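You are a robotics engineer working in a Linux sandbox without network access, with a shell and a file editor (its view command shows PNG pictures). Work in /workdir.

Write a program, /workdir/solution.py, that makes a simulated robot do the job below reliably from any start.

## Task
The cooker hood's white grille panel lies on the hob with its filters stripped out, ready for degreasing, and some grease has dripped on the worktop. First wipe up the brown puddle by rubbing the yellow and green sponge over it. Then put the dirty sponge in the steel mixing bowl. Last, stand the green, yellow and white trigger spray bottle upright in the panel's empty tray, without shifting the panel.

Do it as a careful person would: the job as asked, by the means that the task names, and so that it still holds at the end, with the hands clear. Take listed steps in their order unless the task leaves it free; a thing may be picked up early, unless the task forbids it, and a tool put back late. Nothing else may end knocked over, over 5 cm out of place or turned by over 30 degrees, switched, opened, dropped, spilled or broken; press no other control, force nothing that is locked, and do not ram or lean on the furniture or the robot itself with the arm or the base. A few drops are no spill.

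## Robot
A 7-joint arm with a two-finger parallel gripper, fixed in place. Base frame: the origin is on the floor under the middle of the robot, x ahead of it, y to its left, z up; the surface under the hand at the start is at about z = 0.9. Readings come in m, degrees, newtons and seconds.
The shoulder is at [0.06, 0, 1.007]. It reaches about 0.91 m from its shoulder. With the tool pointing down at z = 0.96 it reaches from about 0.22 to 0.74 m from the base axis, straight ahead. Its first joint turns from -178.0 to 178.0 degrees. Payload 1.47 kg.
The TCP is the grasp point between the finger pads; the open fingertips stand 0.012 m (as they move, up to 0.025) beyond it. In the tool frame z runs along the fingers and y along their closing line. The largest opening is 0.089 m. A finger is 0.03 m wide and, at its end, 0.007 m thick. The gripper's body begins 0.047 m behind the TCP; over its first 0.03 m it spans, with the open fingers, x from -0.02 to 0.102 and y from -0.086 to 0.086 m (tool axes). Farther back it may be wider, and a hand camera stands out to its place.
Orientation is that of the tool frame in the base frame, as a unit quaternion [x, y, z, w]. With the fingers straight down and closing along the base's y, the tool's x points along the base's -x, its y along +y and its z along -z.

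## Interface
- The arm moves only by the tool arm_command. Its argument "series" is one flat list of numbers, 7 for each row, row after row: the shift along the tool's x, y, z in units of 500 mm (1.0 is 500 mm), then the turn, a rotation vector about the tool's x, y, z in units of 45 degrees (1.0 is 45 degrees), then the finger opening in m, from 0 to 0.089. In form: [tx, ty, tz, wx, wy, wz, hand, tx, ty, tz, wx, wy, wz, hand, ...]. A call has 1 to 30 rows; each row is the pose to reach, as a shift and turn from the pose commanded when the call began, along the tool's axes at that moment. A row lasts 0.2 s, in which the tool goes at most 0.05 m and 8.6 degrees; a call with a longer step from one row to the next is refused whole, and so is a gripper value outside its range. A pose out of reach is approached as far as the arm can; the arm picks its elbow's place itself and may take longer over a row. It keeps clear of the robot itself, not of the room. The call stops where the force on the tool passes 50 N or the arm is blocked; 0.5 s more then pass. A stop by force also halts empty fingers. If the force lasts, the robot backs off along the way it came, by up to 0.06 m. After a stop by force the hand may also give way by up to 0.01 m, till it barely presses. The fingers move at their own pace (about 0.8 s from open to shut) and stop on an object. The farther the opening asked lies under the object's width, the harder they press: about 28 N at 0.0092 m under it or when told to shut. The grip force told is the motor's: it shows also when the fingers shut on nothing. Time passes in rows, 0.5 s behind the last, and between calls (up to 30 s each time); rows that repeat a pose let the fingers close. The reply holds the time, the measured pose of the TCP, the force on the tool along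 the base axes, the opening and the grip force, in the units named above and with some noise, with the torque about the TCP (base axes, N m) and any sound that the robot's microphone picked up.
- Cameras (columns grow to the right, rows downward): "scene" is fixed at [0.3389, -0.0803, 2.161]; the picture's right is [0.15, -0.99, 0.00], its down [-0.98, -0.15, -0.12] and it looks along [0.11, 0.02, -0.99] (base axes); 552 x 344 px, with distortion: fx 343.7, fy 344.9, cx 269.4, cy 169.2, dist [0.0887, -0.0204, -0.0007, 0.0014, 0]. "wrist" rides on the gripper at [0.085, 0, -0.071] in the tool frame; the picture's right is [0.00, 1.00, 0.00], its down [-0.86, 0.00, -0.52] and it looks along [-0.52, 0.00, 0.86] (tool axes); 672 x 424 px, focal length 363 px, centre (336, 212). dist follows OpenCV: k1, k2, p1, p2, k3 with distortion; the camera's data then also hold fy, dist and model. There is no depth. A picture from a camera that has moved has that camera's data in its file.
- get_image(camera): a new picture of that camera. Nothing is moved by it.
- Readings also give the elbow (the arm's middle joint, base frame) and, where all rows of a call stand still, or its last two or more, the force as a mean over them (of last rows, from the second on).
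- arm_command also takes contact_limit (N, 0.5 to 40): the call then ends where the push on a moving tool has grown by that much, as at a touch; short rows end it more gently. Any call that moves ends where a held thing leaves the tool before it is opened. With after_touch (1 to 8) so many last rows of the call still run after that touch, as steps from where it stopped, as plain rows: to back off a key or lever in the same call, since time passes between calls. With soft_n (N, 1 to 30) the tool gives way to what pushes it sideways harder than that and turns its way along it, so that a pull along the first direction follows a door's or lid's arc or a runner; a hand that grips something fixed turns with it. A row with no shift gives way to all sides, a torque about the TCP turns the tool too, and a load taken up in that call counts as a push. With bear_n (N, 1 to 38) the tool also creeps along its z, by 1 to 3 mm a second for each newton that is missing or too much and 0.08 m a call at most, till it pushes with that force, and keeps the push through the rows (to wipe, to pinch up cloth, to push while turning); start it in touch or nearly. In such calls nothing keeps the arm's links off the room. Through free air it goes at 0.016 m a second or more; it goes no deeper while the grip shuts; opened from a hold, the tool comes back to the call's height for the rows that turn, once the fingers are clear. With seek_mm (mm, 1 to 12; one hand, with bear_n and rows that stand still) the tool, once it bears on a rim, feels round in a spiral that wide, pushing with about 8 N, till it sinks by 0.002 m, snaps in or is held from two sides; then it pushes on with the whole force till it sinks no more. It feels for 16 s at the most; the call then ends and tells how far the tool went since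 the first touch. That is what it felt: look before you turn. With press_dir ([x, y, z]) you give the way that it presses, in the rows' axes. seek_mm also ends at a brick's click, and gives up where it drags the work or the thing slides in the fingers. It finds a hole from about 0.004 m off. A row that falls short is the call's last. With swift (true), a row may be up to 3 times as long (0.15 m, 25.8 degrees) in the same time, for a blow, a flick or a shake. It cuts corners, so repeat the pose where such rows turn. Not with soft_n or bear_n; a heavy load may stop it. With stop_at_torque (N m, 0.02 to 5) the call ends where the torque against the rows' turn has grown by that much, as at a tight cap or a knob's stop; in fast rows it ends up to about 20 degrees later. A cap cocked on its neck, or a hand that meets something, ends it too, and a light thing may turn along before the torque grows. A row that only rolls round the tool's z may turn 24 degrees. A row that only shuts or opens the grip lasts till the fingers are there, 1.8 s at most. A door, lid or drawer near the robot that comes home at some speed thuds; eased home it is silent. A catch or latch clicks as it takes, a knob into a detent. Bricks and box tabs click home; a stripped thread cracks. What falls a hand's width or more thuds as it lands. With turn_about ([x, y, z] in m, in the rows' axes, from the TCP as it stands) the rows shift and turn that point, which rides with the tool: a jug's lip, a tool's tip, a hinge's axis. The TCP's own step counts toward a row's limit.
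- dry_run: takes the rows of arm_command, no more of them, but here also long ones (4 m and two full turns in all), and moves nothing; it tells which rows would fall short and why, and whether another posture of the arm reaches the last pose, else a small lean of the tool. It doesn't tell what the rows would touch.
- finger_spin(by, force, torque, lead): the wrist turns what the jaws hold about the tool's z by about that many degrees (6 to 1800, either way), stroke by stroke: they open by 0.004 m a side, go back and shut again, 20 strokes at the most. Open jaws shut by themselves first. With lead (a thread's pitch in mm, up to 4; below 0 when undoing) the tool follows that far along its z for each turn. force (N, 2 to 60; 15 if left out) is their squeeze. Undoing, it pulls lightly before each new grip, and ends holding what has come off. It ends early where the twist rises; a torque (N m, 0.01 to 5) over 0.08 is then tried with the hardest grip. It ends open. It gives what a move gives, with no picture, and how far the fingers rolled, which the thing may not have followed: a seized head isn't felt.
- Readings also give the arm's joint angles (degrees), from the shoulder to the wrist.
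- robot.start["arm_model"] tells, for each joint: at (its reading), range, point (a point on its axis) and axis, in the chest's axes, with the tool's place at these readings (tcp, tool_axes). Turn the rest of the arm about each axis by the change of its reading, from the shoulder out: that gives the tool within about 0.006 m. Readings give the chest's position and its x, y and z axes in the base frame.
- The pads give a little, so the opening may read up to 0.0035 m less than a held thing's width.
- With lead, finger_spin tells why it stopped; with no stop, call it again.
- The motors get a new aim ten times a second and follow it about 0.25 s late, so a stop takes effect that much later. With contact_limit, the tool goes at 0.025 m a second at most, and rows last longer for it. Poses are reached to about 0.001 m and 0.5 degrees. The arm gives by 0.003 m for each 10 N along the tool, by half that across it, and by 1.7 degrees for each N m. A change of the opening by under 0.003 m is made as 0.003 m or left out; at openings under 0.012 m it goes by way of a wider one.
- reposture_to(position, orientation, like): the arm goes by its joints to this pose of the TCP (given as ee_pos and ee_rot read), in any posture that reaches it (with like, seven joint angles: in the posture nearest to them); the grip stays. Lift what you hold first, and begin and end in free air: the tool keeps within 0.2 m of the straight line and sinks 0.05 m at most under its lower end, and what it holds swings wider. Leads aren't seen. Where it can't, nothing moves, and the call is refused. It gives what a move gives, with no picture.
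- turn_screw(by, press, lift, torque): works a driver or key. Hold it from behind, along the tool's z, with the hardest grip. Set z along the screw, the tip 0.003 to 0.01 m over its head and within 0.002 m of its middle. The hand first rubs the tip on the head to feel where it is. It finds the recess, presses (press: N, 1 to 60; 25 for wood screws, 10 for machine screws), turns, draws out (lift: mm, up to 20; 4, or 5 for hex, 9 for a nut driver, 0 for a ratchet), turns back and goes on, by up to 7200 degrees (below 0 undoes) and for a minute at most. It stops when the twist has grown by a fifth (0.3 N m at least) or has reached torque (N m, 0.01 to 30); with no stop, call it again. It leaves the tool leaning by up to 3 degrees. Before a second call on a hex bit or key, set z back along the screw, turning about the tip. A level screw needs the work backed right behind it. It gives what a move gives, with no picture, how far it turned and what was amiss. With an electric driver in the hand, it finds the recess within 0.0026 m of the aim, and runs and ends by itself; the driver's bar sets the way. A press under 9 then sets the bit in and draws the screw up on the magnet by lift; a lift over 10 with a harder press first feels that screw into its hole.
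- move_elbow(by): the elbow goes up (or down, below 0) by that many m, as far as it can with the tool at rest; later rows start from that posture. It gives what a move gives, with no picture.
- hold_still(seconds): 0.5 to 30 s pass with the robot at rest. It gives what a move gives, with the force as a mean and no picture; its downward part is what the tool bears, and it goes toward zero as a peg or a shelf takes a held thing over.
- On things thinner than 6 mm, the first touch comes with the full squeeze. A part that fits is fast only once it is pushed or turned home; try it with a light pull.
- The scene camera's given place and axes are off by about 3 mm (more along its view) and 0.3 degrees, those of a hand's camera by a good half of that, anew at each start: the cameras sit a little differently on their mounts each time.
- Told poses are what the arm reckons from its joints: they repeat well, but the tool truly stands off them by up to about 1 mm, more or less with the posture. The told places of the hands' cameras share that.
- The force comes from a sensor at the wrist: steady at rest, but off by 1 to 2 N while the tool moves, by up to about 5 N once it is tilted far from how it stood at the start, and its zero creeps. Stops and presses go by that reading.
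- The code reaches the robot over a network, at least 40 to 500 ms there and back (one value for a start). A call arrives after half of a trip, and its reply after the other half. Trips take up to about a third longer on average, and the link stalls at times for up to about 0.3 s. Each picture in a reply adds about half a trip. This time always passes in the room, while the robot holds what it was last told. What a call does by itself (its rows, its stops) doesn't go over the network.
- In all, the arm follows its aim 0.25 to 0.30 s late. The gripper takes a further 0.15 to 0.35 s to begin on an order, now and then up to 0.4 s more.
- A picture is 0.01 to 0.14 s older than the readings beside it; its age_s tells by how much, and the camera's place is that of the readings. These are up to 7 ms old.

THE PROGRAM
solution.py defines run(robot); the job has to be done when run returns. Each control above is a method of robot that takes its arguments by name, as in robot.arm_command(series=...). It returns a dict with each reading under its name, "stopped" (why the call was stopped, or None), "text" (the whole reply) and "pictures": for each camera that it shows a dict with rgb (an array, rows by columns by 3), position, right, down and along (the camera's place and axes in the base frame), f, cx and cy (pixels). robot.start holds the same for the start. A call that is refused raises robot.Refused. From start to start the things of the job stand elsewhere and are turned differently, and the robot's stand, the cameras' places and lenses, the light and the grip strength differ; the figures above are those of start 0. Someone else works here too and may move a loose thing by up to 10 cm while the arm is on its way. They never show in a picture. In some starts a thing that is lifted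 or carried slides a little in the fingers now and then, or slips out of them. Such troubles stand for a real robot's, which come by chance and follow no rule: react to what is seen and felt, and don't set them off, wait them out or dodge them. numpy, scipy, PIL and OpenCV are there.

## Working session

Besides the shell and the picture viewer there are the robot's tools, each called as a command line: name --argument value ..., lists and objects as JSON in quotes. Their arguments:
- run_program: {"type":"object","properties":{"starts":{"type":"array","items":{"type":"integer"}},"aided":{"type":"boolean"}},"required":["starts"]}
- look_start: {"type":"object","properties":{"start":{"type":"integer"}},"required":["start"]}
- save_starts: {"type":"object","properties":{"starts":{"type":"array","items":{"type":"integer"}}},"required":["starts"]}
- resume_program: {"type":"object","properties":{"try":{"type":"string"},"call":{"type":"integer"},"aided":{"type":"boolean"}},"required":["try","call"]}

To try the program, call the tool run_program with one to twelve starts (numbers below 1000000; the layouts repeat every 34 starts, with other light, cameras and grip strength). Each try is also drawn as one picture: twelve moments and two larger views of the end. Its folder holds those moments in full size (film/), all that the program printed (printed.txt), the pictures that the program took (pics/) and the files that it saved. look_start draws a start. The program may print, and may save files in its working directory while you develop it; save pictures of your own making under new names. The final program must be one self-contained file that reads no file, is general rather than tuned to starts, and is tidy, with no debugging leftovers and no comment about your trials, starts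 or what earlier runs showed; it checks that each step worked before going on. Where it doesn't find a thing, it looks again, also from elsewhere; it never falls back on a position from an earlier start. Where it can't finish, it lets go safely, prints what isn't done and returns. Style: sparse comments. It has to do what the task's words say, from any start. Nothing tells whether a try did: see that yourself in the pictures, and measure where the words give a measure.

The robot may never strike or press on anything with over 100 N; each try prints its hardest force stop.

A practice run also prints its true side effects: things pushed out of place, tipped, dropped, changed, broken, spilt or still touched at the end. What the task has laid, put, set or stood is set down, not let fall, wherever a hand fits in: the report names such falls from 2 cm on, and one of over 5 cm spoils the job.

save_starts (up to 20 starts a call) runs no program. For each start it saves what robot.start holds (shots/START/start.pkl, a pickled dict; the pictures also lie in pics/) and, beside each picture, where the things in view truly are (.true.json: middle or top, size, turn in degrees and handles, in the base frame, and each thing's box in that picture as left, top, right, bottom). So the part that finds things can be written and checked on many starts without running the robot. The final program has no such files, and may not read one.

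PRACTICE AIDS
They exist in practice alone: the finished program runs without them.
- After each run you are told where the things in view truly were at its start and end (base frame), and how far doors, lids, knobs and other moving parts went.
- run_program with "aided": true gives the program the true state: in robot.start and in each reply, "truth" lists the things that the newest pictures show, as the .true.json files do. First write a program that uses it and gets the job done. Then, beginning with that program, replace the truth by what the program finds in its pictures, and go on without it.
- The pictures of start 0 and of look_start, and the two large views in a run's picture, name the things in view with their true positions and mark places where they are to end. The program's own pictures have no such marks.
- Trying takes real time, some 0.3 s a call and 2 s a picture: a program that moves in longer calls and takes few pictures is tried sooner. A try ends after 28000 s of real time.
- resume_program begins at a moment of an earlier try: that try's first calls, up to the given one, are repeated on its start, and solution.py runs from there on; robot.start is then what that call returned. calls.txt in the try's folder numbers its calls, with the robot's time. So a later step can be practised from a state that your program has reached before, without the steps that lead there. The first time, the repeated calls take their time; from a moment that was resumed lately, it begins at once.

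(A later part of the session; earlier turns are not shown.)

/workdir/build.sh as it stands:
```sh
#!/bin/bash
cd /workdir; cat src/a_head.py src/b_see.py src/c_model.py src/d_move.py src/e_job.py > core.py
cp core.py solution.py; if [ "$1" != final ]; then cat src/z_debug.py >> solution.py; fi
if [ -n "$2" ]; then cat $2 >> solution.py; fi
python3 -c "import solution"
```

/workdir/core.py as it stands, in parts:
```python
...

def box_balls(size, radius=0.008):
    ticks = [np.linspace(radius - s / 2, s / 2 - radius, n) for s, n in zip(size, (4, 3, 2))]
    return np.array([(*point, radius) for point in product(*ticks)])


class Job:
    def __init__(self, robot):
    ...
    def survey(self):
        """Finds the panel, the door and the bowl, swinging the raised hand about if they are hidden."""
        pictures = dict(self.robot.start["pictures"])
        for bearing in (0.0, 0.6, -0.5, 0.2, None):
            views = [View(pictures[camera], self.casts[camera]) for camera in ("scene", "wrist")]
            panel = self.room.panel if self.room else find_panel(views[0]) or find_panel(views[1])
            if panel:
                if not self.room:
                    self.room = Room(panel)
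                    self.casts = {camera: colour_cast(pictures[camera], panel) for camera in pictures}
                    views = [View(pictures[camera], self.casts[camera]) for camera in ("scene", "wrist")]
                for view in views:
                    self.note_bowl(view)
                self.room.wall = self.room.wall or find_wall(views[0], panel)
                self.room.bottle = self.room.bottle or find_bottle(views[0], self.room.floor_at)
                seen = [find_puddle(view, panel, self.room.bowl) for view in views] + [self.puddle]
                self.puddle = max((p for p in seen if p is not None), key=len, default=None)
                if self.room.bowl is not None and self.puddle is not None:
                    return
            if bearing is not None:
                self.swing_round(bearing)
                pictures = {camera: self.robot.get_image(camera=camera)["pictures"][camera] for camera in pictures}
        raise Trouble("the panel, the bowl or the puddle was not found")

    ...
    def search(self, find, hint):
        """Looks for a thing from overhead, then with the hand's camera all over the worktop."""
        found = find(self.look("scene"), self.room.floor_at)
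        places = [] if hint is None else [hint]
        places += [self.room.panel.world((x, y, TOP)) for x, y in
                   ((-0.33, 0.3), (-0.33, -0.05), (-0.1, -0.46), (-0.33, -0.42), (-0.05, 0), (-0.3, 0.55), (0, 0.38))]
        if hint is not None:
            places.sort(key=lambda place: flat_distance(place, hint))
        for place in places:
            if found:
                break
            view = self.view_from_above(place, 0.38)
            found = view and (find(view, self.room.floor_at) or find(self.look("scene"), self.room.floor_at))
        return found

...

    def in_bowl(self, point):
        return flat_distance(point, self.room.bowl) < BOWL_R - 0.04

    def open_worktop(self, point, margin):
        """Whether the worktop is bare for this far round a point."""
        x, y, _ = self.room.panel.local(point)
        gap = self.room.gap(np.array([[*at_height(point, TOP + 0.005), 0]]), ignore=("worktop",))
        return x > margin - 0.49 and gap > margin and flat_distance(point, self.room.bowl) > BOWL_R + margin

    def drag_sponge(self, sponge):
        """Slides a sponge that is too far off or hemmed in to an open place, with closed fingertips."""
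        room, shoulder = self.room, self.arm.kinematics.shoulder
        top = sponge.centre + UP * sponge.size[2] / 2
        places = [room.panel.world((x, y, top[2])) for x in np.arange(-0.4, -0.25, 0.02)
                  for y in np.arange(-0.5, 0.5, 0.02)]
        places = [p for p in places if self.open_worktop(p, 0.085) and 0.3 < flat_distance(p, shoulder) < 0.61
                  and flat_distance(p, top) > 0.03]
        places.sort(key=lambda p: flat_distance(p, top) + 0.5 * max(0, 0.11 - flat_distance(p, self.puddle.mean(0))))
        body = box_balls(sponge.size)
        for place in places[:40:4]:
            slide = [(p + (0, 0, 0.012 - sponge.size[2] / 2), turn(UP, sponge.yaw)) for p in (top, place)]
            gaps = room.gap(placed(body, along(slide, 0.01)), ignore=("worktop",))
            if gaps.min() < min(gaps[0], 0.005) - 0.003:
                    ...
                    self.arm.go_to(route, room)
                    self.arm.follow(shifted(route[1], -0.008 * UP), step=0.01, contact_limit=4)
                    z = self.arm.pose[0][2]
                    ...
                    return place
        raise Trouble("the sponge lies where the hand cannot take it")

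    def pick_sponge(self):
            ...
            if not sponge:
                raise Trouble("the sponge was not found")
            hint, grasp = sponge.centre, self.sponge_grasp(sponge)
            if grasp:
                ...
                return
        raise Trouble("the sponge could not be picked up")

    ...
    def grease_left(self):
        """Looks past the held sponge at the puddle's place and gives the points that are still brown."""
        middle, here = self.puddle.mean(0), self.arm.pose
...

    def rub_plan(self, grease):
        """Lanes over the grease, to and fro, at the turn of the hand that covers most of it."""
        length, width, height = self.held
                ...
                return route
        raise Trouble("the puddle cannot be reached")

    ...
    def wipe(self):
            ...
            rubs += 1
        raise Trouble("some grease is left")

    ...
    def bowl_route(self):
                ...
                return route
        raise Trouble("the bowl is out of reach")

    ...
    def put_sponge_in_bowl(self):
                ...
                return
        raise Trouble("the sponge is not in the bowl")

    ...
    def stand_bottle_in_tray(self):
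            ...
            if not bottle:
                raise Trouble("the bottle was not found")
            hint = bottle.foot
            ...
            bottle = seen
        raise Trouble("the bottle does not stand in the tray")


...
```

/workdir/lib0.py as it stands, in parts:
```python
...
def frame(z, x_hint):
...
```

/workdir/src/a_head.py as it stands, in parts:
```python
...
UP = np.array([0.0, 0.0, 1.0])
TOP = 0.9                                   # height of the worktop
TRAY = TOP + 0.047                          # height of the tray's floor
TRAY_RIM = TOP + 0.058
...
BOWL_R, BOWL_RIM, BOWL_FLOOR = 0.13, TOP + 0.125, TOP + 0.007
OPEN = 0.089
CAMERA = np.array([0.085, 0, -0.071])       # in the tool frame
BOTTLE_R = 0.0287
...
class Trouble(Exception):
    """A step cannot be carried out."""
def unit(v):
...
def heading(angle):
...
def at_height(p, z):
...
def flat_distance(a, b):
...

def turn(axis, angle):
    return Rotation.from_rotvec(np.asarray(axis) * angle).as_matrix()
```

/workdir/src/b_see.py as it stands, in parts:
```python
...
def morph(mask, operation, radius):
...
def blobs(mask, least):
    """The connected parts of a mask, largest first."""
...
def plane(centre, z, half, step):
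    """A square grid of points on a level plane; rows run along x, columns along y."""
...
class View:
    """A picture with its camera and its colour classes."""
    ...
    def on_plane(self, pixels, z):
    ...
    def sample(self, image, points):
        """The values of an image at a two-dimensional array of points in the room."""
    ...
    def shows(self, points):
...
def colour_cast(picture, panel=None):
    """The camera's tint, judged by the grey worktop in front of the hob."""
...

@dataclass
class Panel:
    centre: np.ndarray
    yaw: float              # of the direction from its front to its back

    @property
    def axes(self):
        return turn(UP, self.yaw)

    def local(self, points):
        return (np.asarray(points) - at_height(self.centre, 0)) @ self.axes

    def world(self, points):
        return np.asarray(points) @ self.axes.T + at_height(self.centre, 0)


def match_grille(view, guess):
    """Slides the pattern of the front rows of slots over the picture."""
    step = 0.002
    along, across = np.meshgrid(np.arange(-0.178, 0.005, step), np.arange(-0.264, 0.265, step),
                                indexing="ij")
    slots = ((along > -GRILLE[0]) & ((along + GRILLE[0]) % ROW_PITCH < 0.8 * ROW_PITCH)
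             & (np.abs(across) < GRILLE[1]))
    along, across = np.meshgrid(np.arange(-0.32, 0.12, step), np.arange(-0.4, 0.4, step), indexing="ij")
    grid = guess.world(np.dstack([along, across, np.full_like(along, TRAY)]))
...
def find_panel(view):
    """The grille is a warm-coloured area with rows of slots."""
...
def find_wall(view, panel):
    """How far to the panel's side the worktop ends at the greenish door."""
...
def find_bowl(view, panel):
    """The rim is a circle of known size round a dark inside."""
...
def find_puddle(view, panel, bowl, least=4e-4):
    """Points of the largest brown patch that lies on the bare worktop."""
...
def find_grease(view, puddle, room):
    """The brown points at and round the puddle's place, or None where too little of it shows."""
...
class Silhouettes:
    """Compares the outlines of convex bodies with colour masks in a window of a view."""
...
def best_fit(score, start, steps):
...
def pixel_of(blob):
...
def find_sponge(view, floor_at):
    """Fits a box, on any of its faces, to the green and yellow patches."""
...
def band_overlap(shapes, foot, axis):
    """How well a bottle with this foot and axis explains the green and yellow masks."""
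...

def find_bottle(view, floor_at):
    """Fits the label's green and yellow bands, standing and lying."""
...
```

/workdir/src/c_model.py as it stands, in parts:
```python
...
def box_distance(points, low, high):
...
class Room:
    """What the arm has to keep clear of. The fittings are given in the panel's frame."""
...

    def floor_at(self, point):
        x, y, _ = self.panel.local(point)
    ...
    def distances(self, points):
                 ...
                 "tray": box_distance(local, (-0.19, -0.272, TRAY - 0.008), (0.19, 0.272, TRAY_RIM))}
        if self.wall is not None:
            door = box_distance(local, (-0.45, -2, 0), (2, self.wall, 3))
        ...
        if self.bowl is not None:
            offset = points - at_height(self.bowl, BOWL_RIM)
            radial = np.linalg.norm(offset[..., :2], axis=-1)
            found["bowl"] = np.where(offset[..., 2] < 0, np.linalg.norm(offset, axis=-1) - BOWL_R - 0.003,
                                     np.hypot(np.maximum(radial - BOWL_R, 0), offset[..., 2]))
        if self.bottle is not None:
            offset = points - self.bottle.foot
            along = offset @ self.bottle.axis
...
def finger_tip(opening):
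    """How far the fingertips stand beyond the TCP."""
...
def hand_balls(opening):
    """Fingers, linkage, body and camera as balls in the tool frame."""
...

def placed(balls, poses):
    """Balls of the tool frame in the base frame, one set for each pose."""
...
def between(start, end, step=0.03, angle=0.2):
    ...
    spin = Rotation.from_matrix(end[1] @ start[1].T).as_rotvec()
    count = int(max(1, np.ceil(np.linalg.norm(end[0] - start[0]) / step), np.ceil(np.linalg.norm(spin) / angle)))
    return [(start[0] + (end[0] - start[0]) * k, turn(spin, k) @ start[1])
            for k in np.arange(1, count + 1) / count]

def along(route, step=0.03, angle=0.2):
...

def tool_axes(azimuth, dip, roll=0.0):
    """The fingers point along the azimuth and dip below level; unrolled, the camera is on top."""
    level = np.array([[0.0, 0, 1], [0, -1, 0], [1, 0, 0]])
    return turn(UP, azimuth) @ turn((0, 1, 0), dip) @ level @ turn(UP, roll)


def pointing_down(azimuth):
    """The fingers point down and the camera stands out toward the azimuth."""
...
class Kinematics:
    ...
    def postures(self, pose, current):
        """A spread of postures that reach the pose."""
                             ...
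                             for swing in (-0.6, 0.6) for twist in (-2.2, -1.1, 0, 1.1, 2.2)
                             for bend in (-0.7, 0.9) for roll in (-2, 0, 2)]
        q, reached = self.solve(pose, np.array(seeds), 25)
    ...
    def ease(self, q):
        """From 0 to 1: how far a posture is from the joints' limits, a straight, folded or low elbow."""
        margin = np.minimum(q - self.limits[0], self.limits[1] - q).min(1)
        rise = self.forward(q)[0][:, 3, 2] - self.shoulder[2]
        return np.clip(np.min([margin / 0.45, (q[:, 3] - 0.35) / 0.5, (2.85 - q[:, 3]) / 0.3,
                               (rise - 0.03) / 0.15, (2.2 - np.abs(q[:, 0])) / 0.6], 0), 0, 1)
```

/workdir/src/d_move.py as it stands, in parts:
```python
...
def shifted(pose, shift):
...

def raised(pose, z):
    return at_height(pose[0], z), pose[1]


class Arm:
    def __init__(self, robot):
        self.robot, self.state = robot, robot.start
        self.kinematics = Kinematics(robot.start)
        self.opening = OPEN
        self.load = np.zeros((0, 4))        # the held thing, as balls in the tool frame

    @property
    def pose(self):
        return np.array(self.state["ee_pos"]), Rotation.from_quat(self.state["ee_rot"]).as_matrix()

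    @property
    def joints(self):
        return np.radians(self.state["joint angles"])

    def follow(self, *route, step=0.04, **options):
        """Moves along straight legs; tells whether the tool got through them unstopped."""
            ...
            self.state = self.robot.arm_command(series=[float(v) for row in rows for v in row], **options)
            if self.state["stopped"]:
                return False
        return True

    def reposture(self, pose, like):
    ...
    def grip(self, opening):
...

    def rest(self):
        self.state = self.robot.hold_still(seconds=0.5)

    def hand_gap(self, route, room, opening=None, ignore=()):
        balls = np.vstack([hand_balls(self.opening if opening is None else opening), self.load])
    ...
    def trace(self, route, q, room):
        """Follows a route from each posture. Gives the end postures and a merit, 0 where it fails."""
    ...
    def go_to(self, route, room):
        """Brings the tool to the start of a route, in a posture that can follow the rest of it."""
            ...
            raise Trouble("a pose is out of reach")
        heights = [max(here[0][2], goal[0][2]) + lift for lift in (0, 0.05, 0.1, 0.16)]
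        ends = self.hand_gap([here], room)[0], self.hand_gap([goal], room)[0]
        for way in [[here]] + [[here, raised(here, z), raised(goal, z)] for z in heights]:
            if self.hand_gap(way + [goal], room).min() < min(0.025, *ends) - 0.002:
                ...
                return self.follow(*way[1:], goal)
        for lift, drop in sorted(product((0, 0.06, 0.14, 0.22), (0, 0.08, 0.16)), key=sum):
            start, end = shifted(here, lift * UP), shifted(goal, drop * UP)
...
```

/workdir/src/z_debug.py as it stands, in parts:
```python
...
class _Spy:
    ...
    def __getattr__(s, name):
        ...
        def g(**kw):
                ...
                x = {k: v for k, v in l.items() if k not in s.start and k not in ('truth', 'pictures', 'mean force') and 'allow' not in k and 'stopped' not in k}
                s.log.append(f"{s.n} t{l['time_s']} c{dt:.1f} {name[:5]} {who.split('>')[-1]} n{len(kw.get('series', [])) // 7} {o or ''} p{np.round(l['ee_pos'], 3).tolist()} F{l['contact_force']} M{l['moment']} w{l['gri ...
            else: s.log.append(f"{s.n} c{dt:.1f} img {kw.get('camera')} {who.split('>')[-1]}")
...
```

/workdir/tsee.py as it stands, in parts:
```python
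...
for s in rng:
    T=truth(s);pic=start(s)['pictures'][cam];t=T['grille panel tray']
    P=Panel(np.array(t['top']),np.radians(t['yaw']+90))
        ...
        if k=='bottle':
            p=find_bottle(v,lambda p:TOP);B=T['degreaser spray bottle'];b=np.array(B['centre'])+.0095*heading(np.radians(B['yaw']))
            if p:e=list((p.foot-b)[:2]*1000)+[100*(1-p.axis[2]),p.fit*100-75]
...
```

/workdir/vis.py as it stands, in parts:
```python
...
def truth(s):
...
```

View /tmp/m.png

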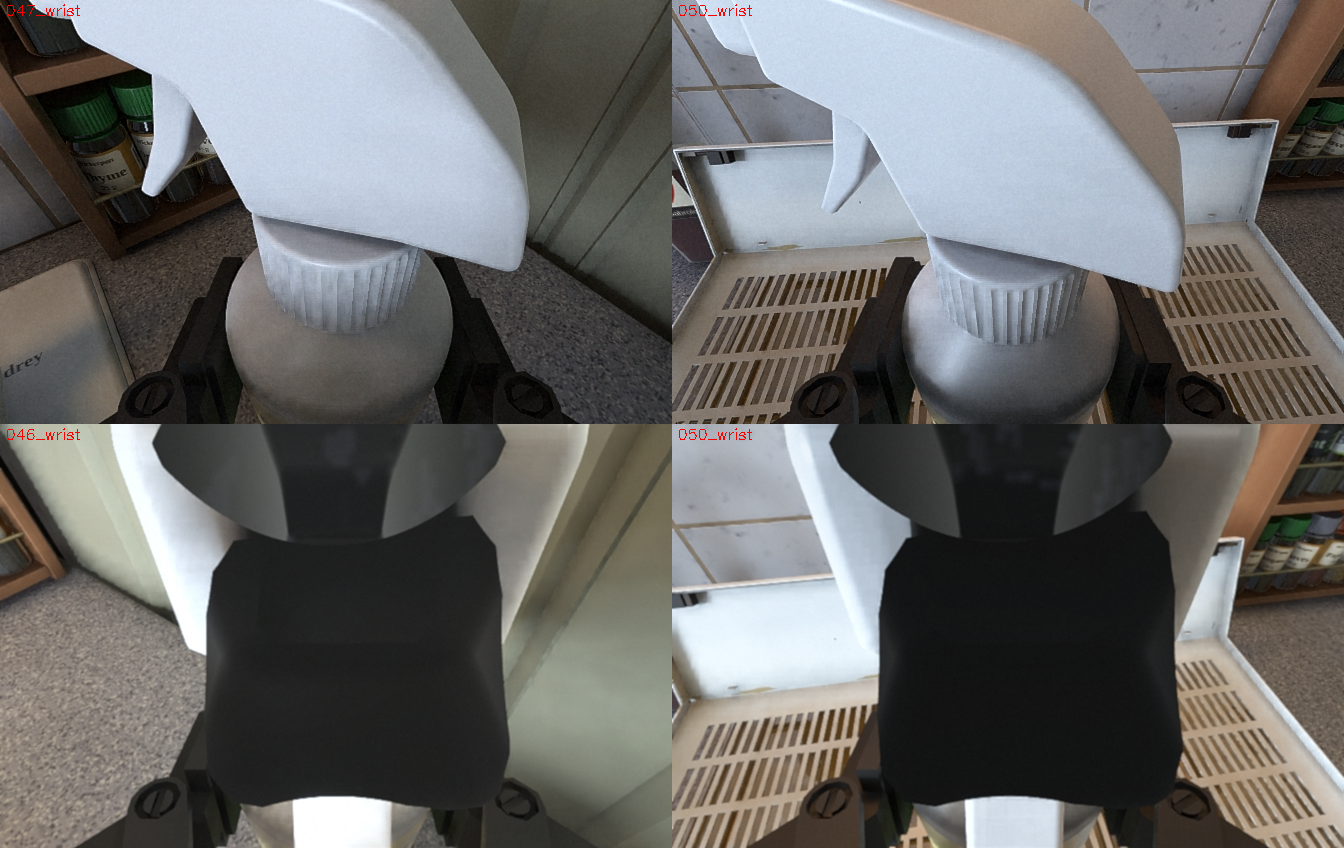

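```bash
cd /workdir && cp -r src src_v1 && python3 - <<'E'
def sub(path, old, new):
    s=open(path).read(); assert s.count(old)==1,(path,old,s.count(old)); open(path,'w').write(s.replace(old,new))
def cut(path, a, b, new):
    s=open(path).read(); i=s.index(a); j=s.index(b,i) if b else len(s); open(path,'w').write(s[:i]+new+s[j:])

sub('src/a_head.py','''def turn(axis, angle):
    return Rotation.from_rotvec(np.asarray(axis) * angle).as_matrix()
''','''def turn(axis, angle):
    return Rotation.from_rotvec(np.asarray(axis) * angle).as_matrix()


def angle_between(a, b):
    return float(Rotation.from_matrix(a.T @ b).magnitude())
''')

# ---- seeing
cut('src/b_see.py','@dataclass\nclass Bottle','RING =','''@dataclass
class Bottle:
    foot: np.ndarray
    axis: np.ndarray
    fit: float = 1.0

    @property
    def upright(self):
        return self.axis[2] > 0.95

    @property
    def middle(self):
        return self.foot + 0.1 * self.axis

    @property
    def axes(self):
        """Its z runs from foot to head; where it lies, its x points down."""
        if self.upright:
            return np.eye(3)
        across = unit(np.cross(UP, self.axis))
        return np.column_stack([np.cross(across, self.axis), across, self.axis])


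''')
cut('src/b_see.py','def find_bottle',None,'''def fit_lying_bottle(shapes, green, yellow, floor):
    """Fits a bottle that lies flat; from near by, also one that is propped up on something."""
    def bottle(x, y, yaw, lift=0.0, slope=0.0):
        axis = heading(yaw) * np.cos(slope) + UP * np.sin(slope)
        return Bottle(np.array([x, y, floor + BOTTLE_R + lift]) - 0.07 * axis, axis)

    def overlap(x):
        tried = bottle(*x)
        sunk = max(0, TOP + BOTTLE_R - min(tried.foot[2], tried.middle[2]))
        return band_overlap(shapes, tried.foot, tried.axis) - 10 * sunk

    green, yellow = shapes.view.on_plane([green, yellow], floor + BOTTLE_R)
    way = yellow - green
    x, fit = best_fit(overlap, [*(green + 0.25 * way)[:2], np.arctan2(way[1], way[0])], (0.006, 0.006, 0.08))
    if np.linalg.norm(green - shapes.view.eye) < 0.6:
        free = [*x, 0, 0]
        for _ in range(3):
            free, better = best_fit(overlap, free, (0.006, 0.006, 0.05, 0.015, 0.15))
        if better > fit + 0.025:
            x, fit = free, better - 0.025
    return replace(bottle(*x), fit=fit - 0.05)


def find_bottle(view, floor_at):
    """Fits the label's green and yellow bands, standing and lying."""
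    found = []
    for blob in blobs(morph(view.teal, cv2.MORPH_CLOSE, 2), 25)[:3]:
        reach = max(3, int(0.15 * np.sqrt(blob.sum())))
        blob = morph(blob | (view.teal & morph(blob, cv2.MORPH_DILATE, reach)), cv2.MORPH_CLOSE, reach)
        beside = morph(blob, cv2.MORPH_DILATE, reach)
        yellows = [y for y in blobs(morph(view.yellow, cv2.MORPH_OPEN, 1), 8) if (y & beside).any()]
        if not yellows:
            continue
        yellow = max(yellows, key=lambda y: (y & beside).sum())
        shapes = Silhouettes(view, [blob, yellow], blob | yellow, 0.4)
        for z in (TOP, TRAY):
            start = view.on_plane(pixel_of(blob), z + 0.045)[0]
            x, fit = best_fit(lambda x: band_overlap(shapes, at_height(x, z), UP), start[:2], (0.01, 0.01))
            if abs(floor_at(at_height(x, z)) - z) < 0.02:
                found.append(Bottle(at_height(x, z), UP, fit))
        if not any(bottle.fit > 0.75 for bottle in found):
            floor = floor_at(view.on_plane(pixel_of(blob), TOP + 0.05)[0])
            lying = fit_lying_bottle(shapes, pixel_of(blob), pixel_of(yellow), floor)
            found += [lying] if abs(lying.axis[2]) < 0.7 else []
    return max((bottle for bottle in found if bottle.fit > 0.45), key=lambda bottle: bottle.fit, default=None)


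''')

# ---- models
cut('src/c_model.py','    def floor_at','        if self.wall is not None','''    def in_bowl(self, point):
        return self.bowl is not None and flat_distance(point, self.bowl) < BOWL_R - 0.04

    def floor_at(self, point):
        x, y, _ = self.panel.local(point)
        if abs(x) < 0.188 and abs(y) < 0.27:
            return TRAY
        return BOWL_FLOOR + 0.003 if self.in_bowl(point) else TOP

    def distances(self, points):
        local = self.panel.local(points)
        inset = box_distance(local[..., :2], (-0.188, -0.27), (0.188, 0.27))
        section = np.stack([inset, local[..., 2]], -1)
        found = {"floor": np.minimum(box_distance(local, (-0.52, -2, 0), (2, 2, TOP)),
                                     box_distance(section, (-1, TRAY - 0.008), (0, TRAY))),
                 "rim": box_distance(section, (-0.004, TRAY - 0.008), (0.002, TRAY_RIM)),
                 "fittings": np.min([box_distance(local, *box) for box in self.FITTINGS], 0)}
''')
cut('src/c_model.py','            offset = points - at_height(self.bowl, BOWL_RIM)','        if self.bottle is not None','''            offset = points - at_height(self.bowl, BOWL_RIM)
            radial = np.hypot(np.linalg.norm(offset[..., :2], axis=-1), np.minimum(offset[..., 2], 0))
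            section = np.stack([radial, np.maximum(offset[..., 2], 0)], -1)
            found["bowl"] = box_distance(section, (BOWL_R - 0.006, -1), (BOWL_R + 0.003, 0))
            found["inside"] = box_distance(section, (-1, -1), (BOWL_R, 0))
''')
sub('src/c_model.py','''def tool_axes(azimuth, dip, roll=0.0):
    """The fingers point along the azimuth and dip below level; unrolled, the camera is on top."""
    level = np.array([[0.0, 0, 1], [0, -1, 0], [1, 0, 0]])
    return turn(UP, azimuth) @ turn((0, 1, 0), dip) @ level @ turn(UP, roll)
''','''def tool_axes(azimuth, dip):
    """The fingers point along the azimuth and dip below level, with the camera on top."""
    return turn(UP, azimuth) @ turn((0, 1, 0), dip) @ [[0.0, 0, 1], [0, -1, 0], [1, 0, 0]]
''')
sub('src/c_model.py','''        """From 0 to 1: how far a posture is from the joints' limits, a straight, folded or low elbow."""''','''        """From 0 to 1: how far a posture is from joint limits, an awkward elbow or a flipped wrist."""''')
sub('src/c_model.py','''(q[:, 3] - 0.35) / 0.5, (2.85 - q[:, 3]) / 0.3,
''','''(q[:, 3] - 0.35) / 0.5, (2.85 - q[:, 3]) / 0.3, (q[:, 5] + 0.9) / 0.35,
''')
sub('src/c_model.py','for bend in (-0.7, 0.9)','for bend in (0.3, 1.2)')
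sub('src/c_model.py','def placed(balls','''def box_balls(size, radius=0.008):
    ticks = [np.linspace(radius - s / 2, s / 2 - radius, n) for s, n in zip(size, (4, 3, 2))]
    return np.array([(*point, radius) for point in product(*ticks)])


def placed(balls''')

# ---- moving
cut('src/d_move.py','def raised','class Arm','''def raised(pose, z):
    return at_height(pose[0], z), pose[1]


def backed(pose, distance):
    return shifted(pose, -distance * pose[1][:, 2])


def straight_ways(here, goal):
    """Routes from one pose to another: direct or over a height, rolling either way round."""
    top = max(here[0][2], goal[0][2])
    for a, b in [(here, goal)] + [(raised(here, top + lift), raised(goal, top + lift))
                                  for lift in (0, 0.05, 0.1, 0.16)]:
        yield [here, a, b, goal]
        if angle_between(a[1], b[1]) > 1.5:
            halfway = turn(Rotation.from_matrix(b[1] @ a[1].T).as_rotvec(), 0.5) @ a[1]
            yield [here, a, ((a[0] + b[0]) / 2, halfway @ turn(UP, np.pi)), b, goal]


''')
sub('src/d_move.py','''            if self.state["stopped"]:
                return False
        return True
''','''            if self.state["stopped"]:
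                return False
        return flat_distance(self.pose[0], route[-1][0]) < 0.015
''')
sub('src/d_move.py','''    def rest(self):
        self.state = self.robot.hold_still(seconds=0.5)

''','')
sub('src/d_move.py','''        heights = [max(here[0][2], goal[0][2]) + lift for lift in (0, 0.05, 0.1, 0.16)]
''','')
cut('src/d_move.py','        for way in [[here]]','        for lift, drop','''        for way in straight_ways(here, goal):
            if self.hand_gap(way, room).min() < min(0.025, *ends) - 0.002:
                continue
            q, passable = self.trace(way, self.joints[None], room)
            if passable[0] > 0 and self.trace(route, q, room)[1][0] >= 0.6 * wanted:
                return self.follow(*way[1:])
''')
sub('src/c_model.py','''    count = int(max(1, np.ceil(np.linalg.norm(end[0] - start[0]) / step), np.ceil(np.linalg.norm(spin) / angle)))
    return [(start[0] + (end[0] - start[0]) * k, turn(spin, k) @ start[1])
            for k in np.arange(1, count + 1) / count]''','''    count = int(np.ceil(max(np.linalg.norm(end[0] - start[0]) / step, np.linalg.norm(spin) / angle) - 1e-6))
    return [(start[0] + (end[0] - start[0]) * k, turn(spin, k) @ start[1])
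            for k in np.linspace(0, 1, count + 1)[1:]]''')
E
cat > src/e_job.py <<'E'
# ---------------------------------------------------------------- the job

@dataclass
class Hold:
    """A grasp of the bottle's body with the camera toward its head, in the bottle's axes."""
    height: float
    azimuth: float
    dip: float
    opening: float

    def pose(self, bottle):
        place = self.height * UP - 0.008 * heading(self.azimuth)
        return bottle.foot + bottle.axes @ place, bottle.axes @ tool_axes(self.azimuth, self.dip)

    def approach(self, bottle):
        grasp = self.pose(bottle)
        if not bottle.upright:
            return [backed(grasp, 0.075), grasp]
        return [shifted(backed(grasp, 0.13), 0.1 * UP), backed(grasp, 0.13), backed(grasp, 0.06), grasp]

    def load(self):
        """The bottle as balls in the tool frame."""
        position, rotation = self.pose(Bottle(np.zeros(3), UP))
        return np.array([(*(height * UP - position) @ rotation, radius) for height, radius in
                         ((0.03, 0.031), (0.07, 0.03), (0.11, 0.03), (0.15, 0.03), (0.21, 0.045))])


class Job:
    def __init__(self, robot):
        self.robot, self.arm = robot, Arm(robot)
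        self.casts = {camera: colour_cast(picture) for camera, picture in robot.start["pictures"].items()}
        self.room = self.puddle = self.sponge = None
        self.wiped = False

    # ---- looking

    def picture(self, camera):
        return self.robot.get_image(camera=camera)["pictures"][camera]

    def look(self, camera):
        return View(self.picture(camera), self.casts[camera])

    def bearing(self, point):
        offset = point - self.arm.kinematics.shoulder
        return np.arctan2(offset[1], offset[0])

    def twist(self, pose):
        """How far a downward hand is turned from having its camera outward."""
        return angle_between(pointing_down(self.bearing(pose[0])), pose[1])

    def survey(self):
        """Finds the panel, the door, the bowl and the puddle, swinging the raised hand about if need be."""
        pictures = dict(self.robot.start["pictures"])
        for bearing in (0.0, 0.6, -0.5, 0.2, None):
            views = [View(pictures[camera], self.casts[camera]) for camera in ("scene", "wrist")]
            panel = self.room.panel if self.room else find_panel(views[0]) or find_panel(views[1])
            if panel:
                if not self.room:
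                    self.room = Room(panel)
                    self.casts = {camera: colour_cast(pictures[camera], panel) for camera in pictures}
                    views = [View(pictures[camera], self.casts[camera]) for camera in ("scene", "wrist")]
                for view in views:
                    self.note_bowl(view)
                self.room.wall = self.room.wall or find_wall(views[0], panel)
                self.room.bottle = self.room.bottle or find_bottle(views[0], self.room.floor_at)
                seen = [find_puddle(view, panel, self.room.bowl) for view in views] + [self.puddle]
                self.puddle = max((p for p in seen if p is not None), key=len, default=None)
                if self.room.bowl is not None and self.puddle is not None:
                    return
            if bearing is not None:
                self.swing_round(bearing)
                pictures = {camera: self.picture(camera) for camera in pictures}
        raise Trouble("the panel, the bowl or the puddle was not found")

    def swing_round(self, bearing):
        pose = at_height(0.42 * heading(bearing), 1.25), tool_axes(bearing, 0.9)
        kinematics, joints = self.arm.kinematics, self.arm.joints
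        q = kinematics.postures(pose, joints)
        self.arm.reposture(pose, q[np.argmax(kinematics.ease(q) - 0.2 * np.abs(q - joints).max(1))])

    def note_bowl(self, view):
        bowl = find_bowl(view, self.room.panel)
        if bowl is not None:
            self.room.bowl = bowl

    def look_closely(self, find, point, distance, views=2):
        """Points the hand's camera at a place, from several sides, until the thing shows."""
        arm = self.arm
        for aside in (0, 0.5, -0.5):
            for dip, extra in product((1.0, 0.7, 0.45), (0, 0.08)):
                rotation = tool_axes(self.bearing(point) + aside, dip)
                pose = point - rotation @ (unit((-0.38, 0, 0.92)) * (distance + extra) + CAMERA), rotation
                if arm.hand_gap([pose], self.room)[0] > 0.03 and arm.merit([pose], self.room) > 0.3:
                    arm.go_to([pose], self.room)
                    found, views = find(self.look("wrist"), self.room.floor_at), views - 1
                    if found or not views:
                        return found
                    break
        return None

    def search(self, find, hint):
        """Looks for a thing from overhead, then with the hand's camera all over the worktop."""
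        places = [self.room.panel.world((x, y, TOP)) for x, y in
                  ((-0.33, 0.3), (-0.33, -0.05), (-0.1, -0.46), (-0.33, -0.42), (-0.05, 0), (-0.3, 0.55), (0, 0.38))]
        if hint is not None:
            places = sorted([hint, *places], key=lambda place: flat_distance(place, hint))
        for place in places:
            found = find(self.look("scene"), self.room.floor_at) or self.look_closely(find, place, 0.38, 1)
            if found:
                return found
        return None

    # ---- the sponge

    def holds_sponge(self):
        if self.sponge and self.arm.state["gripper_force"] < 2.5:
            self.let_go(OPEN)
        return bool(self.sponge)

    def let_go(self, opening):
        self.arm.grip(opening)
        self.sponge, self.arm.load = None, np.zeros((0, 4))

    def sponge_grasp(self, sponge):
        """A grasp from straight above with room for the hand: its route and the opening."""
        arm, options = self.arm, []
        rise = 0.13 if self.room.in_bowl(sponge.centre) else 0.075
        for spare, flip in product((0.026, 0.014), (0, np.pi)):
            opening = sponge.size[1] + spare
            grasp = sponge.centre + UP * (sponge.size[2] / 2 + 0.001), pointing_down(sponge.yaw + flip)
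            route = [shifted(grasp, rise * UP), grasp]
            gap = arm.hand_gap(route, self.room, opening, ignore=("floor", "inside")).min()
            merit = arm.merit(route, self.room) if gap > 0.008 else 0
            if merit > 0.25:
                turning = 0.2 * self.twist(grasp) + 0.05 * angle_between(arm.pose[1], grasp[1])
                options.append((merit + min(gap, 0.02) * 20 + spare * 10 - turning, route, opening))
        return max(options, key=lambda option: option[0])[1:] if options else None

    def open_worktop(self, point, margin):
        """Whether the worktop is bare for this far round a point."""
        gap = self.room.gap(np.array([[*at_height(point, TOP + 0.005), 0]]), ignore=("floor",))
        return (self.room.panel.local(point)[0] > margin - 0.49 and gap > margin
                and flat_distance(point, self.room.bowl) > BOWL_R + margin)

    def drag_sponge(self, sponge):
        """Slides a sponge that is too far off or hemmed in to an open place, with closed fingertips."""
        arm, room = self.arm, self.room
        top, puddle = sponge.centre + UP * sponge.size[2] / 2, self.puddle.mean(0)
        places = [room.panel.world((x, y, top[2])) for x in np.arange(-0.4, -0.25, 0.02)
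                  for y in np.arange(-0.5, 0.5, 0.02)]
        places = [p for p in places if self.open_worktop(p, 0.085) and flat_distance(p, top) > 0.03
                  and 0.3 < flat_distance(p, arm.kinematics.shoulder) < 0.61]
        places.sort(key=lambda p: flat_distance(p, top) + 0.5 * max(0, 0.11 - flat_distance(p, puddle)))
        for place in places[:40:4]:
            slide = [(p + (0, 0, 0.012 - sponge.size[2] / 2), turn(UP, sponge.yaw)) for p in (top, place)]
            gaps = room.gap(placed(box_balls(sponge.size), along(slide, 0.01)), ignore=("floor",))
            if gaps.min() < min(gaps[0], 0.005) - 0.003:
                continue
            for dip, aside in product((1.4, 1.15, 0.9, 0.7, 0.5), (0, 0.6, -0.6, 1.3, -1.3, 2.2, -2.2)):
                rotation = tool_axes(self.bearing(top) + aside, dip)
                edge = rotation @ (-0.008, 0, finger_tip(0.004))
                route = [(p - edge, rotation) for p in (top + 0.04 * UP, top - 0.006 * UP, place - 0.006 * UP)]
                if arm.hand_gap(route, room, 0.004).min() > 0.01 and arm.merit(route, room) > 0.2:
                    arm.grip(0.004)
                    if arm.go_to(route, room):
                        arm.follow(shifted(route[1], -0.008 * UP), step=0.01, contact_limit=4)
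                    z = arm.pose[0][2]
                    if arm.state["stopped"] and abs(z - route[1][0][2]) < 0.016:
                        arm.follow(raised(route[2], z), step=0.012, bear_n=5, press_dir=(-rotation[2]).tolist())
                    arm.follow(shifted(arm.pose, 0.06 * UP))
                    return place
        raise Trouble("the sponge lies where the hand cannot take it")

    def take_sponge(self, sponge, route, opening):
        arm, (hover, grasp) = self.arm, route
        arm.opening, near = opening, shifted(grasp, 0.03 * UP)
        if arm.go_to(route, self.room) and arm.follow(near) and arm.follow(grasp, contact_limit=4):
            arm.grip(0.66 * sponge.size[1])
            arm.follow(near)
            if arm.state["gripper_force"] > 4:
                self.sponge = sponge
                arm.load = box_balls(sponge.size) + (0, 0, 0.003 + sponge.size[2] / 2, 0)
                return not self.room.in_bowl(sponge.centre) or arm.follow(hover)
            arm.follow(grasp, contact_limit=3)
            arm.grip(opening)
        arm.follow(raised(arm.pose, hover[0][2]))
        return False

    def pick_sponge(self):
        arm, sponge, hint = self.arm, None, None
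        for _ in range(10):
            self.note_bowl(self.look("scene"))
            sponge = sponge or self.search(find_sponge, hint)
            if not sponge:
                raise Trouble("the sponge was not found")
            hint, seen, grasp = sponge.centre, None, self.sponge_grasp(sponge)
            if grasp:
                arm.opening = grasp[1]
                arm.go_to(grasp[0], self.room)
                seen = find_sponge(self.look("wrist"), self.room.floor_at)
            seen = seen or self.look_closely(find_sponge, hint, 0.25)
            if not seen or flat_distance(seen.centre, hint) > 0.025:
                sponge = seen
                continue
            sponge, grasp = None, self.sponge_grasp(seen)
            if not grasp:
                hint = self.drag_sponge(seen)
            elif self.take_sponge(seen, *grasp) and self.holds_sponge():
                return
        raise Trouble("the sponge could not be picked up")

    # ---- wiping

    def grease_left(self):
        """Looks past the held sponge at the puddle's place and gives the points that are still brown."""
        arm, middle, poses = self.arm, self.puddle.mean(0), []
        for azimuth, side in product(np.radians(np.arange(0, 360, 15)), (-1, 1)):
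            rotation = pointing_down(azimuth)
            pose = at_height(middle + rotation @ (0.01, 0.16 * side, 0), TOP + 0.19), rotation
            if self.twist(pose) < 1.9:
                cost = angle_between(arm.pose[1], rotation) + 2 * flat_distance(arm.pose[0], pose[0])
                poses.append((cost + 0.3 * self.twist(pose) + 3 * (not self.open_worktop(pose[0], 0.06)), pose))
        tried = []
        for _, pose in sorted(poses, key=lambda option: option[0]):
            if len(tried) == 4 or any(flat_distance(pose[0], other) < 0.1 for other in tried):
                continue
            if arm.hand_gap([pose], self.room)[0] > 0.02 and arm.merit([pose], self.room) > 0.5:
                tried.append(pose[0])
                arm.go_to([pose], self.room)
                if not self.holds_sponge():
                    return None
                grease = find_grease(self.look("wrist"), self.puddle, self.room)
                if grease is not None:
                    return grease
        return self.puddle

    def rub_plan(self, grease):
        """Lanes over the grease, to and fro, at the turn of the hand that covers most of it."""
        arm, (length, width, height), plans = self.arm, self.sponge.size, []
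        balls = np.vstack([hand_balls(arm.opening), arm.load])
        for azimuth in self.room.panel.yaw + np.radians(np.arange(0, 360, 15)):
            axes, rotation = turn(UP, azimuth), pointing_down(azimuth)
            local = grease @ axes
            low, high = local.min(0), local.max(0)
            inset = min(0.12 * width, (high[1] - low[1]) / 2)
            count = int(np.ceil((high[1] - low[1] - 2 * inset) / (0.36 * width))) + 1
            xs = np.arange(low[0] - 0.025, high[0] + 0.03, 0.005)
            route, covered, travel = [], np.zeros(len(grease), bool), 0
            for y in np.linspace(low[1] + inset, high[1] - inset, count):
                poses = [(axes @ (x, y, TOP + height + 0.003), rotation) for x in xs]
                free = np.flatnonzero(self.room.gap(placed(balls, poses), ignore=("floor",)) > 0.014)
                if len(free) > 3 and np.ptp(free) < len(free):
                    route += [poses[free[-1]], poses[free[0]], poses[free[-1]]]
                    travel += len(free) / len(xs) / count
                    covered |= ((np.abs(local[:, 1] - y) < 0.35 * width) & (local[:, 0] > xs[free[0]] - 0.35 * length)
                                & (local[:, 0] < xs[free[-1]] + 0.35 * length))
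            if route and arm.hand_gap(route, self.room, ignore=("floor",)).min() > 0.01:
                turning = 0.05 * angle_between(arm.pose[1], rotation) + 0.5 * max(0, self.twist(route[0]) - 1.6)
                plans.append((5 * covered.mean() + travel - turning, route))
        for _, route in sorted(plans, key=lambda plan: -plan[0]):
            if arm.merit([shifted(route[0], 0.03 * UP)] + route, self.room) > 0.3:
                return route
        raise Trouble("the puddle cannot be reached")

    def rub(self, grease):
        """Tells whether the sponge went over all its lanes."""
        arm = self.arm
        self.note_bowl(self.look("scene"))
        route = self.rub_plan(grease)
        if not arm.go_to([shifted(route[0], 0.03 * UP)] + route, self.room) or not self.holds_sponge():
            return False
        arm.follow(shifted(route[0], -0.01 * UP), step=0.01, contact_limit=3)
        going = arm.pose[0][2] < route[0][0][2] + 0.028
        for first in range(1, len(route), 3):
            strokes = [raised(pose, arm.pose[0][2]) for pose in route[first:first + 3]]
            going = going and self.holds_sponge() and arm.follow(*strokes, step=0.016, bear_n=5)
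        arm.follow(shifted(arm.pose, 0.04 * UP))
        return going

    def wipe(self):
        rubs = 0
        for _ in range(10):
            if not self.holds_sponge():
                self.pick_sponge()
            grease = self.grease_left()
            if grease is None:
                continue
            if not len(grease) and self.wiped:
                return
            if rubs == 4:
                break
            if len(grease) and grease is not self.puddle:
                self.puddle = np.vstack([self.puddle, grease]) if self.wiped else grease
            rubs += self.rub(grease if len(grease) else self.puddle)
            self.wiped = self.wiped or rubs > 0
        raise Trouble("some grease is left")

    # ---- the bowl

    def bowl_route(self):
        arm, bowl, height, routes = self.arm, self.room.bowl, self.sponge.size[2], []
        for azimuth in self.bearing(bowl) + np.radians(np.arange(-100, 101, 20)):
            low = at_height(bowl - 0.018 * heading(azimuth), BOWL_FLOOR + height), pointing_down(azimuth)
            routes.append([raised(low, BOWL_RIM + height + 0.03), low])
        routes.sort(key=lambda route: angle_between(arm.pose[1], route[0][1]) + 0.9 * self.twist(route[0]))
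        for route in routes:
            if (arm.hand_gap(route, self.room, ignore=("bowl", "inside", "floor")).min() > 0.02
                    and arm.merit(route, self.room) > 0.3):
                return route
        raise Trouble("the bowl is out of reach")

    def sponge_is_in_bowl(self):
        for camera in ("wrist", "scene"):
            view = self.look(camera)
            self.note_bowl(view)
            grid = plane(self.room.bowl, BOWL_FLOOR + 0.03, 0.09, 0.003)
            inside = np.linalg.norm(grid[..., :2] - self.room.bowl[:2], axis=2) < 0.09
            if view.sample(view.scourer | view.foam, grid)[inside].sum() * 0.003 ** 2 > 0.0012:
                return True
        return False

    def put_sponge_in_bowl(self):
        arm = self.arm
        for _ in range(6):
            if not self.holds_sponge():
                self.pick_sponge()
            self.note_bowl(self.look("scene"))
            aimed, (above, low) = self.room.bowl, self.bowl_route()
            if not arm.go_to([above, low], self.room) or not self.holds_sponge():
                continue
            self.note_bowl(self.look("scene"))
            if flat_distance(aimed, self.room.bowl) > 0.012:
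                continue
            arm.follow(shifted(low, -0.008 * UP), contact_limit=2.5)
            if self.holds_sponge() and arm.pose[0][2] > low[0][2] + 0.035:
                arm.follow(above)
                self.grease_left()
                continue
            self.let_go(0.075)
            arm.follow(raised(above, BOWL_RIM + 0.15))
            if self.sponge_is_in_bowl():
                return
        raise Trouble("the sponge is not in the bowl")

    # ---- the bottle

    def holds_for(self, bottle):
        """The grasps that leave room for the hand, with their scores, best first."""
        room, options = replace(self.room, bottle=bottle), []
        if bottle.upright:
            ahead, heights, asides, dips = self.bearing(bottle.foot), (0.142,), range(-70, 71, 10), (14, 20, 26, 32)
        else:
            ahead, heights, asides, dips = 0, (0.095, 0.115, 0.135), range(-30, 31, 10), range(-28, 13, 8)
        for height, aside, dip, opening in product(heights, np.radians(asides), np.radians(dips), (OPEN, 0.077)):
            hold = Hold(height, ahead + aside, dip, opening)
            route = hold.approach(bottle)
            gap = self.arm.hand_gap(route, room, opening, ignore=("bottle", "head", "floor")).min()
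            if not bottle.upright:
                gap = min(gap, *(self.arm.hand_gap(route[-1:], room, width, ignore=("bottle",))[0] + 0.003
                                 for width in (opening, 2 * BOTTLE_R)))
            if gap > 0.004:
                cost = 15 * (OPEN - opening) + 0.2 * abs(aside) + 0.8 * abs(dip - 0.2) + 5 * height
                options.append((min(gap, 0.025) / 0.025 - cost, hold))
        return sorted(options, key=lambda option: -option[0])

    def tray_routes(self, hold, skew):
        """Ways to lower the upright bottle into the tray and to back off from it."""
        centre = self.room.panel.centre
        for short, aside in product((0, 0.04, 0.08), (skew / 2, skew, -0.35, 0.35)):
            spot = centre - short * heading(self.bearing(centre))
            azimuth = self.bearing(spot) + aside
            stood = replace(hold, azimuth=azimuth).pose(Bottle(spot, UP))
            route = [shifted(stood, 0.042 * UP), stood, shifted(stood, 0.04 * UP - 0.12 * heading(azimuth))]
            if self.arm.hand_gap(route, self.room, OPEN, ignore=("bottle", "head")).min() > 0.012:
                yield route

    def lift_route(self, bottle, hold, goal):
        """A standing bottle stays low as far as the hob; a lying one comes up and nearer, to be turned."""
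        grasp = hold.pose(bottle)
        if not bottle.upright:
            near = self.arm.kinematics.shoulder + 0.52 * heading(self.bearing(grasp[0]))
            return [shifted(grasp, 0.02 * UP), shifted(backed(grasp, 0.075), 0.02 * UP),
                    (at_height(near, 1.13), grasp[1])]
        low = [raised(pose, grasp[0][2] + 0.03) for pose in along([grasp, goal], 0.01)]
        gaps = self.room.gap(placed(hold.load(), low), ignore=("floor", "door", "bottle", "head"))
        edge = low[max(np.argmax(gaps < 0.06) - 1, 0)]
        return [low[0], edge, raised(edge, goal[0][2])]

    def bottle_plan(self, bottle):
        """The best grasp from which the arm also gets to the tray: the grasp and its route there."""
        arm, room, best = self.arm, replace(self.room, bottle=None), None
        for score, hold in self.holds_for(bottle):
            if best and score + 0.7 < best[0] + 0.05:
                break
            approach = hold.approach(bottle)
            if arm.merit(approach, room) <= 0:
                continue
            for onward in self.tray_routes(hold, hold.azimuth - self.bearing(bottle.foot) if bottle.upright else 0):
                route = approach + self.lift_route(bottle, hold, onward[0])
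                merit = min(0.7, *(arm.merit(leg, room) for leg in
                                   ([route + onward] if bottle.upright else [onward, route])))
                if merit > 0 and (not best or score + merit > best[0]):
                    best = score + merit, hold, onward
                if merit > 0.4:
                    break
        if not best:
            raise Trouble("the bottle is where the hand cannot take it")
        return best[1:]

    def see_bottle(self):
        view = self.look("wrist")
        self.room.wall = find_wall(view, self.room.panel) or self.room.wall
        return find_bottle(view, self.room.floor_at)

    def close_in(self, bottle, hold):
        """Comes up to the bottle in stages, aiming anew at each; tells whether it is between the fingers."""
        arm, count = self.arm, len(hold.approach(bottle))
        for stage in range(1, count):
            seen = self.see_bottle()
            if seen or stage == 1:
                self.room.bottle = seen
                if not seen or seen.axis @ bottle.axis < 0.98 or np.linalg.norm(seen.middle - bottle.middle) > 0.02:
                    return False
                bottle = seen
            route = hold.approach(bottle)
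            options = {"contact_limit": 3} if stage == count - 1 else {}
            if not arm.follow(*route[stage - 1:stage + 1], **options):
                return False
        return True

    def carry_bottle(self, bottle, hold, onward):
        """Lifts the bottle and sets it down in the tray; tells whether it was held all the way."""
        arm, room, (above, stood, _) = self.arm, replace(self.room, bottle=None), onward
        arm.grip(0.04)
        if not 0.05 < arm.state["gripper_width"] < 0.064:
            return False
        arm.load, lift = hold.load(), self.lift_route(bottle, hold, above)
        if bottle.upright:
            arrived = arm.follow(*lift, above, step=0.018)
        else:
            arrived = arm.follow(*lift, step=0.02) and arm.go_to(onward, room)
        if arrived:
            arm.follow(shifted(stood, -0.015 * UP), step=0.01, contact_limit=3)
        return arrived and arm.state["gripper_force"] > 5

    def stand_bottle_in_tray(self):
        arm, room = self.arm, self.room
        hint = room.bottle.middle if room.bottle else room.panel.world((-0.1, -0.46, TOP))
        bottle, stood = None, False
        for _ in range(10):
            self.note_bowl(self.look("scene"))
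            bottle = room.bottle = bottle or self.search(find_bottle, hint)
            if not bottle:
                raise Trouble("the bottle was not found")
            x, y, z = room.panel.local(bottle.foot)
            if stood and bottle.upright and z > TOP + 0.03 and abs(x) < 0.14 and abs(y) < 0.22:
                return
            if not bottle.upright:
                bottle = room.bottle = self.look_closely(find_bottle, bottle.middle, 0.28) or bottle
            hint, (hold, onward) = bottle.middle, self.bottle_plan(bottle)
            arm.opening, route = hold.opening, hold.approach(bottle)
            if not arm.go_to(route + self.lift_route(bottle, hold, onward[0]) + onward * bottle.upright, room):
                continue
            if self.close_in(bottle, hold):
                stood = self.carry_bottle(room.bottle, hold, onward)
                self.release(onward[-1] if stood else None)
                room.bottle = self.see_bottle()
            else:
                arm.follow(route[len(route) // 2 - 1])
            bottle = room.bottle
        raise Trouble("the bottle does not stand in the tray")

    # ---- letting go

    def release(self, back=None):
        """Sets down whatever is still held, opens the hand and backs it off."""
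        arm = self.arm
        if back is None and len(arm.load) and arm.state["gripper_force"] > 2.5:
            arm.follow(raised(arm.pose, TOP + 0.025), contact_limit=3)
        self.let_go(OPEN)
        arm.follow(back or shifted(backed(arm.pose, 0.11), 0.01 * UP), step=0.02)


def run(robot):
    job = Job(robot)
    job.survey()
    job.wipe()
    job.put_sponge_in_bowl()
    job.stand_bottle_in_tray()
E
./build.sh && python3 - scene bottle < tsee.py | tail -4
```

```text
bottle t 0.04 missing [5, 15, 24, 33, 66, 86, 90]
  med [ 1.5 -2.1  0.  -2.9] sd [4.8 4.7 0.  6.8]
  bad [(22, [-3, -2, 0, -23]), (78, [2, 3, 0, -28])]
```

```bash
cd /workdir && nproc && cat > tplan.py <<'E'
import sys,time,numpy as np
from multiprocessing import Pool
from core import *
from vis import start,truth
class Stub:
    Refused=type('Refused',(Exception,),{})
    def __init__(s,n): s.start=start(n)
def job(n):
    j=Job(Stub(n));j.survey();return j
mode=sys.argv[1]
def one(n):
    j=job(n);rng=np.random.default_rng(n);room=j.room;room.wall=room.wall or -0.625;out=[]
    t=truth(n);b0=at_height(t['degreaser spray bottle']['middle'],TOP)
    for k in range(int(sys.argv[2])):
        while True:
            if mode=='up':
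                b=Bottle(b0+(k>0)*rng.uniform(0.03,0.1)*heading(rng.uniform(0,7)),UP)
                balls=np.array([[*(b.foot+UP*h),r] for h,r in((0.01,.029),(.06,.029),(.12,.029),(.22,.04))])
            else:
                p=b0+(room.panel.centre-b0)*rng.uniform(0,1)+rng.normal(0,0.03,3);fl=room.floor_at(p)
                b=Bottle(at_height(p,fl+BOTTLE_R),heading(rng.uniform(0,7)))
                balls=np.array([[*(b.foot+b.axis*h),.026] for h in(0.02,.06,.1,.14,.18,.22)])
                if any(room.floor_at(x[:3])!=fl for x in balls):continue
            if replace(room,bottle=None).gap(balls,ignore=('floor',))>0:break
        room.bottle=b;t0=time.process_time()
        try:h,o=j.bottle_plan(b);r=(1,h.height,round(np.degrees(h.azimuth-(j.bearing(b.foot) if b.upright else 0))),round(np.degrees(h.dip)),h.opening)
        except Trouble:r=(0,)
        rel=round(np.degrees((np.arctan2(b.axis[1],b.axis[0])-j.bearing(b.middle)+np.pi)%(2*np.pi)-np.pi))
        out.append((n,k,np.round(room.panel.local(b.middle),2).tolist(),round(flat_distance(b.middle,j.arm.kinematics.shoulder),2),rel,r,round(time.process_time()-t0,1)))
    return out
with Pool(8) as p:R=sum(p.map(one,[n for n in range(34)]),[])
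ok=[r for r in R if r[5][0]];print(len(ok),'of',len(R),'time max',max(r[6] for r in R),'mean',np.mean([r[6] for r in R]))
for r in [r for r in R if not r[5][0]][:30]:print(*r)
from collections import Counter
for i in range(1,5):print(Counter(r[5][i] for r in ok).most_common())
E
export OMP_NUM_THREADS=1 OPENBLAS_NUM_THREADS=1; time python3 - up 4 < tplan.py
```

```text
2multiprocessing.pool.RemoteTraceback: 
"""
Traceback (most recent call last):
  File "<stdin>", line 13, in one
KeyError: 'middle'
"""

The above exception was the direct cause of the following exception:

Traceback (most recent call last):
  File "<stdin>", line 31, in <module>
KeyError: 'middle'

real	0m3.755s
user	0m5.868s
sys	0m1.021s
```

```bash
cd /workdir && python3 -c "
from vis import *
print(truth(0)['degreaser spray bottle'])"; grep -n "bottle" tsee.py | head -5
```

```text
{'name': 'degreaser spray bottle', 'centre': [0.786, -0.45, 1.019], 'size': [0.076, 0.057, 0.239], 'yaw': 101.0, 'tilt': 0, 'foot_top_z': [0.9, 1.139], 'box': [6, 328, 105, 424]}
31:        if k=='bottle':
32:            p=find_bottle(v,lambda p:TOP);B=T['degreaser spray bottle'];b=np.array(B['centre'])+.0095*heading(np.radians(B['yaw']))
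```

```bash
cd /workdir && sed -i "s/b0=at_height(t\['degreaser spray bottle'\]\['middle'\],TOP)/B=t['degreaser spray bottle'];b0=at_height(np.array(B['centre'])+.0095*heading(np.radians(B['yaw'])),TOP)/; s/Pool(8)/Pool(2)/" tplan.py; export OMP_NUM_THREADS=1 OPENBLAS_NUM_THREADS=1; time python3 - up 4 < tplan.py
```

```text
Still running in the background as job /tmp/bash_jobs.1000/0441d982eb47 (pid 3446).
```

```bash
kill -- -$(cat /tmp/bash_jobs.1000/0441d982eb47/pid); cd /workdir && sed -i "s/if replace(room,bottle=None).gap(balls,ignore=('floor',))>0:break/if replace(room,bottle=None).gap(balls,ignore=('floor',))>0 or (k==0 and mode=='up'):break/" tplan.py; export OMP_NUM_THREADS=1 OPENBLAS_NUM_THREADS=1; time timeout 500 python3 - up 3 < tplan.py
```

```text
98 of 102 time max 11.6 mean 1.1039215686274508
0 2 [0.12, -0.44, 1.0] 0.92 28 (0,) 2.5
9 1 [0.05, -0.45, 1.0] 0.91 30 (0,) 2.5
9 2 [0.08, -0.38, 1.0] 0.91 25 (0,) 2.7
27 2 [0.09, -0.48, 1.0] 0.91 32 (0,) 2.4
[(0.142, 98)]
[(-10, 53), (0, 19), (10, 8), (-20, 6), (-30, 5), (-50, 2), (-40, 2), (20, 2), (-60, 1)]
[(14, 77), (26, 9), (20, 8), (32, 4)]
[(0.089, 98)]
real	1m6.306s
user	2m3.584s
sys	0m1.277s
```

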